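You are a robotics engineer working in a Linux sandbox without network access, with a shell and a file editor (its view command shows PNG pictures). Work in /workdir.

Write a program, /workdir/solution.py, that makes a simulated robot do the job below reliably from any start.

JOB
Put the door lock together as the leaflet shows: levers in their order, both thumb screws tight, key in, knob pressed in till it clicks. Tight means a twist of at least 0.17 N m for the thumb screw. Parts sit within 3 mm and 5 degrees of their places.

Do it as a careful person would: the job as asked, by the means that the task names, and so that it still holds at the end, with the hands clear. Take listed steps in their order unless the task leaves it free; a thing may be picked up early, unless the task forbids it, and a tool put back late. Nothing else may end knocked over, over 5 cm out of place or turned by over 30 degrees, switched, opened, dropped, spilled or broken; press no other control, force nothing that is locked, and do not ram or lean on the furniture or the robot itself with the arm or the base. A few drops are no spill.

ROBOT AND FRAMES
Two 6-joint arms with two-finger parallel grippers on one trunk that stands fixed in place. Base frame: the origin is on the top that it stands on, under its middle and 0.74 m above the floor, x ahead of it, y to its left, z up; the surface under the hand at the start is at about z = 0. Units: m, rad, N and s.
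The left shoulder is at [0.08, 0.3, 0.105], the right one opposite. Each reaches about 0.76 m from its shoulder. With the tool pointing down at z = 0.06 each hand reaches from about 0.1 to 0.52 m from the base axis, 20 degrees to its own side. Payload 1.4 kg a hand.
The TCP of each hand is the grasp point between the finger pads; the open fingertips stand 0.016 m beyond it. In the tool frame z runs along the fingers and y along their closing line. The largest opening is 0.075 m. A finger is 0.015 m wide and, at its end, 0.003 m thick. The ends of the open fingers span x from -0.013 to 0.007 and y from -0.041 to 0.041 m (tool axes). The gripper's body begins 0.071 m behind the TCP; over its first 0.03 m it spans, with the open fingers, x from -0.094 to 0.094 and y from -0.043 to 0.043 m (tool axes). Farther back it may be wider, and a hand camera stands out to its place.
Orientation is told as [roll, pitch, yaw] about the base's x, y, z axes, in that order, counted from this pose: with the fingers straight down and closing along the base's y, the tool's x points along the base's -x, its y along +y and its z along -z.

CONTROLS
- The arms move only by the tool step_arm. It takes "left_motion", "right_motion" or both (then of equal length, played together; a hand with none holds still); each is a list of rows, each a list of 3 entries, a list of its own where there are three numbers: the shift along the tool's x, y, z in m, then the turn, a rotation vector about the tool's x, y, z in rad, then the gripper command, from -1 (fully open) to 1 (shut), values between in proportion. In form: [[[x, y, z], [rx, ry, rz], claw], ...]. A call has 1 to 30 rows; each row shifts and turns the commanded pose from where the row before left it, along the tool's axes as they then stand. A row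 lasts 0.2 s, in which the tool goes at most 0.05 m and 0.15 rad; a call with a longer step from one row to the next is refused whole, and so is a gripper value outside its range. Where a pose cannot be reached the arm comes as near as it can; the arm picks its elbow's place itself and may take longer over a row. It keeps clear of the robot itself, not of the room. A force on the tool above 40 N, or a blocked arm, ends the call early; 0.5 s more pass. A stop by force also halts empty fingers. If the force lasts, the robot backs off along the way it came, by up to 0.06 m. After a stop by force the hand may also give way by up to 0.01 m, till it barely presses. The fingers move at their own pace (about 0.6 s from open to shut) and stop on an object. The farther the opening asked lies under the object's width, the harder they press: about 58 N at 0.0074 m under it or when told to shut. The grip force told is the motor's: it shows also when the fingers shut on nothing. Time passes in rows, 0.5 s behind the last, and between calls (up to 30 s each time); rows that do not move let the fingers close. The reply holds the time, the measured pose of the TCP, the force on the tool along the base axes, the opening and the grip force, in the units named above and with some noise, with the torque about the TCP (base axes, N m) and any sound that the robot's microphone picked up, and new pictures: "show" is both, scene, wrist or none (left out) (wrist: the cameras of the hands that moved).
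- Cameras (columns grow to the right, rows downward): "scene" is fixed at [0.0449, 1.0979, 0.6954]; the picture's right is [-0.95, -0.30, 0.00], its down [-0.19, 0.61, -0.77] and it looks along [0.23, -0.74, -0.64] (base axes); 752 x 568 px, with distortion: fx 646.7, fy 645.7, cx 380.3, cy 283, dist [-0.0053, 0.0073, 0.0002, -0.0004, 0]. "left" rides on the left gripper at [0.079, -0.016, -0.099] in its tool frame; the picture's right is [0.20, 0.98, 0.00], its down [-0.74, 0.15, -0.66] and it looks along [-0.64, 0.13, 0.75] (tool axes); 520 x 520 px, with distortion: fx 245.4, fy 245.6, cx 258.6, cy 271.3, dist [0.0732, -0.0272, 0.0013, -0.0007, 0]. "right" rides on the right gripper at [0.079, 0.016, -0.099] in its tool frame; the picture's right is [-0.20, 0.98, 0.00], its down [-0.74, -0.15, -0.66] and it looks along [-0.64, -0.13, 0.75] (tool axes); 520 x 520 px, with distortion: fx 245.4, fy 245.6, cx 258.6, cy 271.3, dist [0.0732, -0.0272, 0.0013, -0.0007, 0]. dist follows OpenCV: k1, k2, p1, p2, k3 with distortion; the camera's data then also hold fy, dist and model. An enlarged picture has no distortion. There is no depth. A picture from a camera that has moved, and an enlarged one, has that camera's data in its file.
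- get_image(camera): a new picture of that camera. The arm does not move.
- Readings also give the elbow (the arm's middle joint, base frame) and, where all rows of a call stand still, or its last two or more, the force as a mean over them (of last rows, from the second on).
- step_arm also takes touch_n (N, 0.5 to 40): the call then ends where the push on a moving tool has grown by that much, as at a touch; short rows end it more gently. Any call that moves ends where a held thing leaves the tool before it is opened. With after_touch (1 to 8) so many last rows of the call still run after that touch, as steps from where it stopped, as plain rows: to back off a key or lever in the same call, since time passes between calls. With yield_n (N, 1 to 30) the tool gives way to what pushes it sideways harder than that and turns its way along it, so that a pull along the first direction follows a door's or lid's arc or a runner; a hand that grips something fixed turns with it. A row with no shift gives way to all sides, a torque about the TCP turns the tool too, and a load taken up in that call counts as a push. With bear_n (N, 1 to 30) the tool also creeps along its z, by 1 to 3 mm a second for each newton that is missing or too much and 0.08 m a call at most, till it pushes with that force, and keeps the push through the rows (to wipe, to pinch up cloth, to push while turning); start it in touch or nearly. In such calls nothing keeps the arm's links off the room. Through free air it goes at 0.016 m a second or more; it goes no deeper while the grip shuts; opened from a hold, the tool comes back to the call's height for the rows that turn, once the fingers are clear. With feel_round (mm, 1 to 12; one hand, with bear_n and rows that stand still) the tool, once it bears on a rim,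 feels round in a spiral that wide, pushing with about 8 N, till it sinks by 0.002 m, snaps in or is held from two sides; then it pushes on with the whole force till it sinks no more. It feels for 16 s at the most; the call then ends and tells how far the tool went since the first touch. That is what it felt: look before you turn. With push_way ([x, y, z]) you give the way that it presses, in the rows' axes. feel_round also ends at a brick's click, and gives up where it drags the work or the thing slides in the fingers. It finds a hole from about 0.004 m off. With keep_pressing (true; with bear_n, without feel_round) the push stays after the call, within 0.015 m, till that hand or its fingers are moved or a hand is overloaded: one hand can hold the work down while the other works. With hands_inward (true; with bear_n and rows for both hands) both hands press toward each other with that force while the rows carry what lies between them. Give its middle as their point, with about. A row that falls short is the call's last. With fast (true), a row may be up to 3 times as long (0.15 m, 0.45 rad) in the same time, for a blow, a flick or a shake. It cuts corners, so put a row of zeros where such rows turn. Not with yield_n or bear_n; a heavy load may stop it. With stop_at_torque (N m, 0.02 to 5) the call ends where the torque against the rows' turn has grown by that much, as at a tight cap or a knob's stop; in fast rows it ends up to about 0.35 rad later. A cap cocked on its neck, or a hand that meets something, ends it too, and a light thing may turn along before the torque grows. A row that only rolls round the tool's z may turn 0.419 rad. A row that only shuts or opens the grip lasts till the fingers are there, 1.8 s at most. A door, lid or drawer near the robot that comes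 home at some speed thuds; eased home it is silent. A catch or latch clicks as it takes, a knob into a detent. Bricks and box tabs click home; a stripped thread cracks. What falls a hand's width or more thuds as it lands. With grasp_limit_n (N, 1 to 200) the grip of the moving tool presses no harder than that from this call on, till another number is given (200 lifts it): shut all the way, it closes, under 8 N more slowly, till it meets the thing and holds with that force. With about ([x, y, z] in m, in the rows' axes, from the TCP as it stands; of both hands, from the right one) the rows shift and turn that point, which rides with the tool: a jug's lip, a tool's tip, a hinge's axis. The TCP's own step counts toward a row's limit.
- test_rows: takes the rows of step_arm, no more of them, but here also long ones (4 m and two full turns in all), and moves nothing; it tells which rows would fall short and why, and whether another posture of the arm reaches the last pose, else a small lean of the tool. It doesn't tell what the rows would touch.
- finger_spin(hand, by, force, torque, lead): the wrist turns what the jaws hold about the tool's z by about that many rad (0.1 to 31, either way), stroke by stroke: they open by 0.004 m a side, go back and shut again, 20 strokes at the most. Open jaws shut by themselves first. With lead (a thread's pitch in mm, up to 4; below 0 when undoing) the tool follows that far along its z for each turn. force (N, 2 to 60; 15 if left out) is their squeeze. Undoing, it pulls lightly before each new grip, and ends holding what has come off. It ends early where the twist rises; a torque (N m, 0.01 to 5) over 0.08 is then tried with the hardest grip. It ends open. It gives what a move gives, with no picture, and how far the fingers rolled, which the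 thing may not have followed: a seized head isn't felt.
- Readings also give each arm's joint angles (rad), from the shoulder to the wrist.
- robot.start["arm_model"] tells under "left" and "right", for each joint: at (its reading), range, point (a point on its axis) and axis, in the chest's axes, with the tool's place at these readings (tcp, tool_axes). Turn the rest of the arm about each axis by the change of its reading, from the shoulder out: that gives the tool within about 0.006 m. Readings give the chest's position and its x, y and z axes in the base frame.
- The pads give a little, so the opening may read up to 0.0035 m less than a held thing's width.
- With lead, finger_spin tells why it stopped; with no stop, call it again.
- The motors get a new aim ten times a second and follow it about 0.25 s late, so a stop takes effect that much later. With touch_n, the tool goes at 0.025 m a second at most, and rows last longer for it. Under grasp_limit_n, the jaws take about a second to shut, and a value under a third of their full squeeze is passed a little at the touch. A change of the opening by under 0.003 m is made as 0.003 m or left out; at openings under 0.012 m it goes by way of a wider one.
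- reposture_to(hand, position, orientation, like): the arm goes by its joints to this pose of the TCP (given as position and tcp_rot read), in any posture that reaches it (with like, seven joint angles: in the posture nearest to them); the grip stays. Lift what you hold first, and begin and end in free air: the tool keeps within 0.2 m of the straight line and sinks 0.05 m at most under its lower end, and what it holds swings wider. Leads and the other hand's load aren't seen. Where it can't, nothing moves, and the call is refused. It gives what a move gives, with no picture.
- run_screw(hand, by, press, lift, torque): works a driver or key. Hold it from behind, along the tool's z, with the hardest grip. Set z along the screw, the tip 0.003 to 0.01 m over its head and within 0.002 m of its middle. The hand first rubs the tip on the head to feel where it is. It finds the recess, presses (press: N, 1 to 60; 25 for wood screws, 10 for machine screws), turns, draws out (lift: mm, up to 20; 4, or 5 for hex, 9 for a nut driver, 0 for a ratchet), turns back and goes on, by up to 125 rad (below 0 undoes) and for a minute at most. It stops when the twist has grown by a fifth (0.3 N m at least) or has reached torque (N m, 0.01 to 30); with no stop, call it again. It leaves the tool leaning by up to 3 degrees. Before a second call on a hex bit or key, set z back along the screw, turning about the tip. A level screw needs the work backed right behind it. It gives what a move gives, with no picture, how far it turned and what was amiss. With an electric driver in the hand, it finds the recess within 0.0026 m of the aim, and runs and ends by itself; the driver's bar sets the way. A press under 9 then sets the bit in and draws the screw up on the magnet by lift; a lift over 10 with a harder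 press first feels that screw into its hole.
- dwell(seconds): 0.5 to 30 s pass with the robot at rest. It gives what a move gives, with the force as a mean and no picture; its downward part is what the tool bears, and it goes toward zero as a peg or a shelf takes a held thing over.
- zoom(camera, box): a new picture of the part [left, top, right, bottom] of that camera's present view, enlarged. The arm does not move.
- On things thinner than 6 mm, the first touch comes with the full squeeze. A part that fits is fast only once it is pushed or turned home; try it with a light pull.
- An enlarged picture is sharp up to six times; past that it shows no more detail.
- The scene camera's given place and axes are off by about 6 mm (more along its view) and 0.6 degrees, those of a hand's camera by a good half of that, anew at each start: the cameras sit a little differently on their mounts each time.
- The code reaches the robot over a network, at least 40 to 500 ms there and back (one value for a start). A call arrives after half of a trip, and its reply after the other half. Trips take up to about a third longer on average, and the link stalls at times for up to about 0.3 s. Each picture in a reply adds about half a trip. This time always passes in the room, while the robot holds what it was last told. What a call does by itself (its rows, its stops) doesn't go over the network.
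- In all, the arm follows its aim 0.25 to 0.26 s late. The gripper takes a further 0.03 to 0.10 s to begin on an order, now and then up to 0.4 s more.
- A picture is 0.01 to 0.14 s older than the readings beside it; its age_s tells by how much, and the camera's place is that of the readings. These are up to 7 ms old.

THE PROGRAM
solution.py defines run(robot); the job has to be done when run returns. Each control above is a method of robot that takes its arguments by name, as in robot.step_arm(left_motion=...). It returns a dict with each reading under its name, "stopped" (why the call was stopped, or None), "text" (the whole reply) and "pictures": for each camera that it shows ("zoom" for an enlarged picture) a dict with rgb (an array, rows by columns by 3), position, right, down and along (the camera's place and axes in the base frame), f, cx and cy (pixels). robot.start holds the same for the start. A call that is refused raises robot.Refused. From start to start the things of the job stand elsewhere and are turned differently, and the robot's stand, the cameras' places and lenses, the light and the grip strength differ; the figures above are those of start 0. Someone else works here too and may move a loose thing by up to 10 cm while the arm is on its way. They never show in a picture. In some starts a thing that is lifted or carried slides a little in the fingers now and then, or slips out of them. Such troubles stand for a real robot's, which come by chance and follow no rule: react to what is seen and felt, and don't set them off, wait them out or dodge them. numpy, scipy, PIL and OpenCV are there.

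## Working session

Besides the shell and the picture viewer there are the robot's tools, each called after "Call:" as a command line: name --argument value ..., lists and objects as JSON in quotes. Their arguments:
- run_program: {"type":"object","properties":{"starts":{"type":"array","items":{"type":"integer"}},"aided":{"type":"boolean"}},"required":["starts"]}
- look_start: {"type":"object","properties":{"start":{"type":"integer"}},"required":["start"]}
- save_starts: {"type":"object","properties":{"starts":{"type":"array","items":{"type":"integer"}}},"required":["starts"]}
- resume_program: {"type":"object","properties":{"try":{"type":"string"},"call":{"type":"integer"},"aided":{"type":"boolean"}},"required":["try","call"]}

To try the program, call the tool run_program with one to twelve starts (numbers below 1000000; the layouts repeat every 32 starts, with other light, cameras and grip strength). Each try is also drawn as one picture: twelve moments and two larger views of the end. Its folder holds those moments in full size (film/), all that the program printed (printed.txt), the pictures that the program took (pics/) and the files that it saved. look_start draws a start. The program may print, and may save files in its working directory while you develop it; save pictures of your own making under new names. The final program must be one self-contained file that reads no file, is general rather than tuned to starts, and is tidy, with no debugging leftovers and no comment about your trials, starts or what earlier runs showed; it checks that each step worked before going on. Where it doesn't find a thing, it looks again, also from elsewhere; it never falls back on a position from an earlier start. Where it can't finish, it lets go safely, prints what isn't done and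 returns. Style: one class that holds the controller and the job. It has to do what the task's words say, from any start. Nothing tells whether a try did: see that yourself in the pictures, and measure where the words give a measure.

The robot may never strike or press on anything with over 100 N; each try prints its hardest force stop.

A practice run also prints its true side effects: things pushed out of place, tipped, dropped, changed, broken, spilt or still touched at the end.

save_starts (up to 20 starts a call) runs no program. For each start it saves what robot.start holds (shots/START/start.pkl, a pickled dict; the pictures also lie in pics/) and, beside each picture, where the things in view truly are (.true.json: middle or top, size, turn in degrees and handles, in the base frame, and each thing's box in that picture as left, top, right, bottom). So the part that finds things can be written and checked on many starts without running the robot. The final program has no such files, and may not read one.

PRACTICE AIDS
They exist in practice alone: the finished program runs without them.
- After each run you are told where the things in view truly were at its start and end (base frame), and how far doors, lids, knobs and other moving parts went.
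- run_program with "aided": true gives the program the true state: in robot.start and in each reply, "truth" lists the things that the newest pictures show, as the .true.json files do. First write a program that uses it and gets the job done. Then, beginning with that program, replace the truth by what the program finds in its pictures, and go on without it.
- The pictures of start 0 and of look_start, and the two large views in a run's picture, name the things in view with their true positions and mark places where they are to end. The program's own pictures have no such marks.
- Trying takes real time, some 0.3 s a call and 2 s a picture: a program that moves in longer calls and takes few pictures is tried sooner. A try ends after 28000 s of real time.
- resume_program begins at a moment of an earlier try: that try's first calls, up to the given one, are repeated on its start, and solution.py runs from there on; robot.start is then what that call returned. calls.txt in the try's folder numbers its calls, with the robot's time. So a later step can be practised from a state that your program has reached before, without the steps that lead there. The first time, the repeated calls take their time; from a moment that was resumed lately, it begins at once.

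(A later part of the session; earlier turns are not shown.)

```bash
cd /workdir && ls && wc -l src/*.py
```

```text
dev
pics
runs
shots
solution.py
src
start0
tools
view
   80 src/p0_head.py
  196 src/p1_shapes.py
  141 src/p2_parts.py
  171 src/p3_vision.py
  240 src/p4_ctrl.py
  229 src/p5_see.py
 1057 total
```

```bash
cd /workdir && cat src/p0_head.py src/p1_shapes.py src/p2_parts.py
```

```text
"""Puts the door lock together with the left arm, guided by its hand camera.

Things are found by fitting their known edges to the pictures. The lock case is the frame of reference
(origin under its middle, x toward the bolt ends, z up); each sight of it also corrects the arm's model.
"""
from functools import lru_cache
from types import SimpleNamespace as NS

import cv2
import numpy as np
from scipy import ndimage
from scipy.spatial import cKDTree
from scipy.spatial.transform import Rotation

MM, DEG = 1e-3, np.pi / 180
X, Y, Z = np.eye(3)


# ---------------------------------------------------------------- poses

def unit(v):
    v = np.asarray(v, float)
    return v / np.maximum(np.linalg.norm(v, axis=-1, keepdims=True), 1e-12)


def norm(v):
    return np.linalg.norm(v, axis=-1)


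def turn(vector):
    vector = np.array(vector, float)
    return Rotation.from_rotvec(vector.reshape(-1, 3)).as_matrix().reshape(vector.shape + (3,))


def turn_of(p):
    return Rotation.from_matrix(p[..., :3, :3].reshape(-1, 3, 3)).as_rotvec().reshape(p.shape[:-2] + (3,))


def pose(place=(0, 0, 0), axes=np.eye(3)):
    out = np.zeros(np.broadcast_shapes(np.shape(place)[:-1], np.shape(axes)[:-2]) + (4, 4))
    out[..., :3, :3], out[..., :3, 3], out[..., 3, 3] = axes, place, 1
    return out


def spun(vector):
    return pose(axes=turn(vector))


def inv(p):
    back = np.swapaxes(p[..., :3, :3], -1, -2)
    return pose(-(back @ p[..., :3, 3:])[..., 0], back)


def carry(p, points):
    """Points given in a pose's frame (or in each of several poses), in the outer frame."""
    points = np.asarray(points)
    return points @ np.swapaxes(p[..., :3, :3], -1, -2) + (p[..., None, :3, 3] if points.ndim > 1 else p[..., :3, 3])


def nudged(p, twist, pivot):
    """The pose turned about a pivot and shifted, both in the outer frame."""
    return pose(pivot + twist[..., :3], turn(twist[..., 3:])) @ pose(-pivot) @ p


def twist_to(p, q, pivot):
    """The twist about a pivot that takes pose p to pose q."""
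    change = pose(-pivot) @ q @ inv(p) @ pose(pivot)
    return np.concatenate([change[..., :3, 3], turn_of(change)], -1)


def squared_up(axes):
    u, _, v = np.linalg.svd(axes)
    return u @ v


def spread(shift, angle):
    """An information matrix from standard deviations in mm and degrees."""
    return np.diag(np.r_[np.broadcast_to(shift, 3) * MM, np.broadcast_to(angle, 3) * DEG] ** -2.0)


# ---------------------------------------------------------------- shapes, drawn in mm

def rect(x0, x1, y0, y1):
    return [(x0, y0), (x1, y0), (x1, y1), (x0, y1)]


def prism(ring, z0, z1, cut=False, top=None):
    """An upright solid over a ring of corners; `top` is the ring at z1 if it tapers."""
    low, high = np.c_[ring, np.full(len(ring), z0)], np.c_[ring if top is None else top, np.full(len(ring), z1)]
    return NS(kind='prism', low=low * 1.0, high=high * 1.0, cut=cut, hull=np.vstack([low, high]))


def lathe(profile, at=(0, 0), cut=False):
    """An upright round solid from its (radius, height) profile, listed from the bottom up."""
    profile = np.array(profile, float)
    hull = [(at[0] + s * r, at[1] + s * r, z) for r, z in profile for s in (-1, 1)]
    return NS(kind='lathe', profile=profile, at=np.array([*at, 0.0]), cut=cut, hull=np.array(hull))


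def wire(line, radius):
    """A round wire along closely spaced points."""
    return NS(kind='wire', line=line, radius=radius, cut=False, hull=np.vstack([line - radius, line + radius]))


def post(x, y, a, b, z0, z1, z2, chamfer):
    body, tip = (rect(x - a + c, x + a - c, y - b + c, y + b - c) for c in (0, chamfer))
    return [prism(body, z0, z1), prism(body, z1, z2, top=tip)]


def within(solid, p):
    if solid.kind == 'wire':
        return cKDTree(solid.line).query(p, distance_upper_bound=solid.radius)[0] < solid.radius
    if solid.kind == 'lathe':
        r, z = solid.profile.T
        return norm((p - solid.at)[:, :2]) < np.interp(p[:, 2], z + 1e-6 * np.arange(len(z)), r, left=-1, right=-1)
    x, y, z = p.T
    t = (z - solid.low[0, 2]) / (solid.high[0, 2] - solid.low[0, 2])
    corners = [low[:2, None] + t * (high - low)[:2, None] for low, high in zip(solid.low, solid.high)]
    odd = np.zeros(len(p), bool)
    for (ax, ay), (bx, by) in zip(corners, corners[1:] + corners[:1]):
        odd ^= ((ay > y) != (by > y)) & (((x - ax) * (by - ay) - (y - ay) * (bx - ax)) * (by - ay) < 0)
    return odd & (t > 0) & (t < 1)


def filled(solids, points):
    out = np.zeros(len(points), bool)
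    for solid in solids:
        near = np.flatnonzero(((points > solid.hull.min(0)) & (points < solid.hull.max(0))).all(1))
        out[near[within(solid, points[near])]] = not solid.cut
    return out


def along(a, b, pitch):
    n = max(1, round(norm(b - a) / pitch))
    return a + np.outer((np.arange(n) + 0.5) / n, b - a)


def solid_edges(solid, pitch):
    """Samples of a solid's edges (point, direction) and of its round sides (centre, axis, radius, slope)."""
    edges, sides = [], []
    if solid.kind == 'prism':
        ways = unit(np.roll(solid.low, -1, 0) - solid.low)
        sharp = np.sum(ways * np.roll(ways, 1, 0), 1) < 0.8
        lines = [pair for ring in (solid.low, solid.high) for pair in zip(ring, np.roll(ring, -1, 0))]
        for a, b in lines + list(zip(solid.low[sharp], solid.high[sharp])):
            edges += [(*p, *unit(b - a)) for p in along(a, b, pitch)]
    elif solid.kind == 'lathe':
        line = np.vstack([(0, solid.profile[0, 1]), solid.profile, (0, solid.profile[-1, 1])])
        ways = unit(np.diff(line, axis=0))
        for (r, z), before, after in zip(solid.profile, ways, ways[1:]):
            if before @ after < 0.8:
                for a in np.linspace(0, 2 * np.pi, max(12, int(2 * np.pi * r / pitch)), endpoint=False):
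                    edges.append((*solid.at + (r * np.cos(a), r * np.sin(a), z), -np.sin(a), np.cos(a), 0))
        for a, b, way in zip(solid.profile, solid.profile[1:], ways[1:]):
            if way[1] > 0.1 and not solid.cut:
                sides += [(*solid.at + z * Z, *Z, r, -way[0] / way[1]) for r, z in along(a, b, pitch)]
    else:
        every = max(1, round(pitch / norm(solid.line[1] - solid.line[0])))
        sides = [(*p, *way, solid.radius, 0) for p, way in zip(solid.line, unit(np.gradient(solid.line, axis=0)))][::every]
    return np.reshape(edges, (-1, 6)), np.reshape(sides, (-1, 8))


def build(solids, pitch=1.2, cell=0.5):
    """A shape (m): its edges and round sides for finding it, its filling and skin for sight and clearance."""
    edges, sides = (np.vstack(each) for each in zip(*(solid_edges(s, pitch) for s in solids)))
    across = unit(np.cross(edges[:, 3:], (0.37, 0.53, 0.76)))
    angles = np.linspace(0, 2 * np.pi, 24, endpoint=False)[:, None, None]
    ring = np.cos(angles) * across + np.sin(angles) * np.cross(edges[:, 3:], across)
    share = filled(solids, (edges[:, :3] + 0.2 * ring).reshape(-1, 3)).reshape(24, -1).sum(0)
    edges = edges[(share > 1) & (share < 23) & (np.abs(share - 12) > 1)]
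    hull = np.vstack([s.hull for s in solids if not s.cut])
    low, high = hull.min(0), hull.max(0)
    shape = NS(edge=edges[:, :3] * MM, way=edges[:, 3:], centre=sides[:, :3] * MM, axis=sides[:, 3:6],
               radius=sides[:, 6] * MM, slope=sides[:, 7], low=low * MM, high=high * MM, cell=cell * MM,
               middle=(low + high) / 2 * MM, size=norm(high - low) * MM, core=None, members=())
    if cell:
        corner = low - 1.13 * cell
        grid = np.zeros(np.ceil((high - corner) / cell + 1).astype(int), bool)
        for solid in solids:
            first, last = (np.clip((v - corner) / cell, 0, np.array(grid.shape) - 1).astype(int)
                           for v in (solid.hull.min(0), solid.hull.max(0)))
            for k in range(first[2], last[2] + 1):
                cells = np.mgrid[first[0]:last[0] + 1, first[1]:last[1] + 1, k:k + 1].reshape(3, -1).T
                grid[tuple(cells[within(solid, corner + (cells + 0.5) * cell)].T)] = not solid.cut
        shape.corner, shape.core = corner * MM, ndimage.binary_erosion(grid)
        skin = (corner + (np.argwhere(grid & ~shape.core) + 0.5) * cell) * MM
        shape.tree, shape.skin = cKDTree(thinned(skin, MM)), thinned(skin, 3 * MM)
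    return shape


def thinned(points, spacing):
    cells = np.floor((points - points.min(0)) / spacing).astype(np.int64)
    return points[np.unique(cells @ (1, 1 << 20, 1 << 40), return_index=True)[1]]


def block(x0, x1, y0, y1, z0, z1):
    return build([prism(rect(x0, x1, y0, y1), z0, z1)], pitch=3, cell=0)


def joined(members, middle, size):
    """One shape out of several (shape, pose), for finding them together."""
    return NS(members=members, middle=middle, size=size)


def in_core(shape, cells):
    return shape.core.ravel()[np.ravel_multi_index(cells.astype(np.int32).T, shape.core.shape, mode='clip')]


def distance(shape, points, most):
    """How far the points lie from the shape, up to a limit."""
    out = norm(np.maximum(np.maximum(shape.low - points, points - shape.high), 0))
    near = out < most
    if shape.core is not None and near.any():
        outside = ~in_core(shape, (points[near] - shape.corner) / shape.cell)
        out[near] = np.minimum(shape.tree.query(points[near], distance_upper_bound=most)[0] - shape.cell / 2, most) * outside
    return np.minimum(out, most)


def hidden(shape, points, eye):
    """Which points the shape hides from the eye (all in the shape's frame)."""
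    rays = unit(eye - points) + 1e-12
    a, b = (shape.low - points) / rays, (shape.high - points) / rays
    enter, leave = np.maximum(np.minimum(a, b).max(1), 0.5 * MM), np.minimum(np.maximum(a, b).min(1), norm(eye - points))
    if shape.core is None:
        return leave > enter + MM
    out, live = np.zeros(len(points), bool), np.flatnonzero(leave > enter)
    start = ((points + rays * np.minimum(enter, 1)[:, None] - shape.corner) / shape.cell).astype(np.float32)
    rays, left, steps = rays.astype(np.float32), (leave - enter) / shape.cell, np.arange(0, 36, 1.5, dtype=np.float32)
    while len(live):
        out[live] = in_core(shape, start[live, None] + rays[live, None] * steps[:, None]).any(0)
        steps = steps + 36
        live = live[~out[live] & (left[live] > steps[0])]
    return out


def in_sight(points, eye, things):
    """Which points none of the things (shape, pose) hides."""
    out = np.ones(len(points), bool)
    if len(points):
        way = unit(points.mean(0) - eye)
        cone = np.arccos(np.clip(unit(points - eye) @ way, -1, 1).min())
    for shape, place in things:
        middle = carry(place, shape.middle) - eye
        if out.any() and np.arccos(min(unit(middle) @ way, 1)) < cone + 2 * np.arctan(shape.size / 2 / norm(middle)):
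            out[out] = ~hidden(shape, carry(inv(place), points[out]), carry(inv(place), eye))
    return out


def outline(shape, place, eye, others=(), most=None):
    """The shape's edge points that the eye sees, with the normals of their planes of sight, in the outer frame."""
    if shape.members:
        each = [(member, place @ where) for member, where in shape.members]
        found = [outline(*it, eye, [*others, *each[:i], *each[i + 1:]], most) for i, it in enumerate(each)]
        return tuple(np.vstack(v) for v in zip(*found))
    e = carry(inv(place), eye)
    every = 1 + (len(shape.edge) + 2 * len(shape.radius)) // most if most else 1
    points = shape.edge[::every]
    normals = np.cross(unit(points - e), shape.way[::every])
    keep = norm(normals) > 0.25
    points, normals = points[keep], unit(normals[keep])
    if len(shape.radius):
        centre, axis, radius, slope = (v[::every] for v in (shape.centre, shape.axis, shape.radius, shape.slope))
        height = np.sum((e - centre) * axis, 1)
        out = e - centre - height[:, None] * axis
        cos = ((radius - slope * height) / np.maximum(norm(out), 1e-9))[:, None]
        keep = np.abs(cos[:, 0]) < 0.97
        aside = np.sqrt(1 - np.minimum(cos ** 2, 1)) * np.cross(axis, unit(out))
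        for side in (cos * unit(out) + aside, cos * unit(out) - aside):
            points = np.vstack([points, (centre + radius[:, None] * side)[keep]])
            normals = np.vstack([normals, unit(side + slope[:, None] * axis)[keep]])
    keep = ~hidden(shape, points, e)
    points, normals = carry(place, points[keep]), normals[keep] @ place[:3, :3].T
    keep = in_sight(points, eye, others)
    return points[keep], normals[keep]


# ---------------------------------------------------------------- the lock, its board and the hand

PILLARS = ((-58, -2), (52, 2))
SPINDLE, KEYHOLE = (-20, 26), (-5, -41)
TABLE = -12 * MM


def case_solids():
    solids = [prism(rect(-75.75, 75.75, -51.8, 51.8), 0, 27), prism(rect(-72, 72, -48.1, 48.1), 7, 27, cut=True),
              prism(rect(72, 75.75, 14.2, 37.8), 7, 27, cut=True), prism(rect(72, 75.75, -34.7, -9.3), 7, 27, cut=True),
              lathe([(8.2, 4), (8.2, 7)], SPINDLE, cut=True), lathe([(4, 4), (4, 7)], KEYHOLE, cut=True),
              lathe([(7, 7), (7, 10.2), (2.95, 10.2), (2.95, 24.6), (1.9, 26.6)], (-55, -22)),
              *post(18, -22, 2.95, 2.95, 7, 25.2, 26.5, 1.3)]
    for at in PILLARS:
        solids += [lathe([(5.9, 7), (5.9, 26.15)], at), lathe([(2.9, 10), (2.9, 26.15)], at, cut=True)]
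    for y in (18.4, 33.6):
        solids += [prism(rect(21, 29, y - 2.95, y + 2.95), 7, 16.6), prism(rect(-72, -60.2, y - 1.5, y + 1.5), 7, 14.5)]
    return solids


def latch_solids():
    return [prism(rect(-67.5, -5.2, -20.8, 20.8), 0, 11.9), prism(rect(-63.3, -10.5, -17.25, 17.25), 0, 11.9, cut=True),
            prism(rect(-5.2, 33.4, -3.8, 3.8), 0, 11.9),
            prism([(33.4, -10.7), (55.2, -10.7), (67.2, 8), (67.2, 10.7), (33.4, 10.7)], 0, 18.8)]


def follower_solids():
    return [lathe([(7.5, 0), (7.5, 3), (8.95, 3), (8.95, 22.8), (7.45, 22.8), (7.45, 26.8), (6.6, 28)]),
            prism(rect(-4.33, 4.33, -4.33, 4.33), 0, 28, cut=True),
            prism(rect(-16.9, -12.5, -13.9, 13.9), 3.1, 14.9), prism(rect(-12.5, -5, -4.05, 4.05), 3.1, 14.9)]


def spring_solids():
    return [lathe([(5.5, 0), (5.5, 26)])]


def dead_bolt_solids():
    return [prism(rect(-62.5, 25.1, -11.9, 11.9), 0, 3.85), prism(rect(25.1, 62.3, -11.9, 11.9), 0, 18.9),
            prism(rect(-13.2, -2.6, -3.77, 3.77), 0, 3.85, cut=True)]


def lever_solids(belly):
    def corner(x, y, start):
        return [(x + 4.9 * np.cos(a), y + 4.9 * np.sin(a)) for a in (start + np.linspace(0, 90, 5)) * DEG]

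    ring = (corner(-45.1, -6.1, 180) + [(-10.4, -11), (-0.3, belly), (17.8, belly), (26, -11)]
            + corner(45.1, -6.1, 270) + corner(45.1, 6.1, 0) + corner(-45.1, 6.1, 90))
    gate = [(24.4, -4.15), (39.4, -4.15), (39.4, 0), (45, 0), (45, 4.15), (24.4, 4.15)]
    return [prism(ring, 0, 4.35), lathe([(3.65, 0), (3.65, 4.35)], (-41, 0), cut=True), prism(gate, 0, 4.35, cut=True)]


def cover_solids():
    x, y = KEYHOLE
    return [prism(rect(-75.8, 75.8, -51.8, 51.8), 0, 3), lathe([(14.8, 3), (14.8, 15)], SPINDLE),
            lathe([(8.9, 0), (8.9, 15)], SPINDLE, cut=True), lathe([(3.9, 0), (3.9, 3)], KEYHOLE, cut=True),
            prism(rect(-18.5, x, y - 2.35, y + 2.35), 0, 3, cut=True),
            *(lathe([(3.5, 0), (3.5, 3)], at, cut=True) for at in PILLARS)]


def screw_solids():
    return [lathe([(2.5, 0), (2.5, 11.2), (11.35, 11.2), (11.35, 23.4), (9.9, 25)])]


def key_solids():
    a = np.linspace(0, 2 * np.pi, 300)
    return [lathe([(3, 0), (3, 51)]), prism(rect(-12.5, -2, -1.7, 1.7), 4, 20),
            wire(np.c_[10.65 * np.sin(a), 0 * a, 62 - 10.65 * np.cos(a)], 2.4)]


def knob_solids():
    ball = [(23 * np.cos(a), 67 + 17.7 * np.sin(a)) for a in np.linspace(-65, 85, 16) * DEG]
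    return [prism(rect(-2.8, 2.8, -2.8, 2.8), 0, 2, top=rect(-4, 4, -4, 4)), prism(rect(-4, 4, -4, 4), 2, 36),
            lathe([(12, 36), (12, 38), (8.4, 41), (8.4, 50.9)] + ball)]


def board_shapes():
    """The board, the battens round the case and the rests for the parts."""
    blocks = [(-400, 400, -165, 165, -12, 0), (-50, 50, 53, 63, 0, 6), (-50, 50, -63, -53, 0, 6), (77, 87, -20, 20, 0, 6),
              (-87, -77, -20, 20, 0, 6), (-262, -232, 11, 19, 0, 3)]
    rests = [[prism(rect(-184, -140, -3, 33), 0, 4), lathe([(8.2, 0), (8.2, 4)], (-162, 15), cut=True)],
             [prism(rect(-362, -334, 1, 29), 0, 40), prism(rect(-352.8, -343.2, 10.2, 19.8), 0, 40, cut=True)],
             [prism(rect(-105, -15, -137, -113), 0, 14), *(lathe([(3.2, 0), (3.2, 14)], (x, -125), cut=True) for x in (-91, -29))],
             [prism(rect(36, 76, -137, -113), 0, 28), lathe([(4, 0), (4, 28)], (56, -125), cut=True),
              prism(rect(42, 56, -127.4, -122.6), 0, 28, cut=True)]]
    return [block(*size) for size in blocks] + [build(solids, pitch=2, cell=0.8) for solids in rests]


def tipped(roll, pitch):
    return turn(Y * pitch * DEG) @ turn(X * roll * DEG)


def make_part(solids, seat, rests, fold=1, hue=None):
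    """A part: its place in the lock, the ways it can lie (roll, pitch), its turns of symmetry and its colour."""
    return NS(shape=build(solids), seat=pose(np.array(seat) * MM), rests=[tipped(*rest) for rest in rests], fold=fold, hue=hue,
              homes=[])


def lock_parts():
    """The parts in the order of the leaflet."""
    flat, sides = [(0, 0), (180, 0)], [(90, 0), (-90, 0)]
    parts = {'latch bolt': make_part(latch_solids(), (25.2, 26, 7), [(0, 0), (180, -4)], hue=45),
             'follower': make_part(follower_solids(), (*SPINDLE, 4), flat + [(0, -90), (70, 0), (-70, 0)], hue=22),
             'spring': make_part(spring_solids(), (-70.5, 26, 12.5), [(0, 90)], fold=np.inf),
             'dead bolt': make_part(dead_bolt_solids(), (26.7, -22, 7), [(0, 0), (180, -9)] + sides)}
    parts['spring'].seat[:3, :3] = tipped(0, 90)
    for name, belly, z, hue in (('brass', -9.5, 10.9, 45), ('copper', -8, 15.3, 22), ('blue', -6.5, 19.6, 215)):
        parts[name + ' lever'] = make_part(lever_solids(belly), (-14, -22, z), flat, hue=hue)
    parts['cover'] = make_part(cover_solids(), (0, 0, 27), [(0, 0)])
    for name, at in zip(('first screw', 'second screw'), PILLARS):
        parts[name] = make_part(screw_solids(), (*at, 18.8), flat + [(0, 90), (0, 52)], fold=np.inf, hue=45)
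    parts['key'] = make_part(key_solids(), (*KEYHOLE, 4), sides)
    parts['key'].homes = [pose((0.056, -0.125, 0), tipped(roll, pitch)) for roll in (-2, 2) for pitch in (-4, 2)]
    parts['knob'] = make_part(knob_solids(), (*SPINDLE, 6), [(0, 75), (0, 88), (0, 0)], fold=4)
    return parts


FINGER = np.array([(16, -5.7, 5.7, 0, 2.9), (-11, -29.2, 6.3, 0.76, 7.3), (-40, -54.3, 6.6, 2.5, 19),
                   (-54, -80, 7, 3, 26), (-71, -95, 7, 3, 30)])  # z, then x from .. to, then y from .. to


def finger_shape(side):
    rings = [rect(x0, x1, side * y0, side * y1) for _, x0, x1, y0, y1 in FINGER]
    shape = build([prism(rings[i + 1], FINGER[i + 1, 0], FINGER[i, 0], top=rings[i]) for i in range(4)], cell=0.8)
    plain = shape.edge[:, 2] > -36 * MM
    shape.edge, shape.way = shape.edge[plain], shape.way[plain]
    return shape


@lru_cache
def hand_points(opening):
    """Points (m) on the fingers, the gripper's body and the camera in the tool's frame, with the room each needs."""
    points = []
    for z in (16, 14, 11.5, 9, 6, 3, 0, -4, -8, -13, -19, -26, -34, -43, -54, -64):
        x0, x1, y0, y1 = (np.interp(-z, -FINGER[:, 0], column) for column in FINGER.T[1:])
        for x in np.linspace(x0, x1, 5 if z > -10 else 7):
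            points += [(x, side * (opening / MM / 2 + y), z, (16 - z) / 14) for y in (y0, y1) for side in (-1, 1)]
    points += [(x, y, z, 8) for x in np.linspace(-93, 7, 8) for y in np.linspace(-43, 43, 7) for z in (-72, -98)]
    points += [(x, -16, -99, 20) for x in (30, 55, 79)] + [(-82, 0, -110, 20), (-44, 0, -125, 38)]
    return np.array(points) * MM
```

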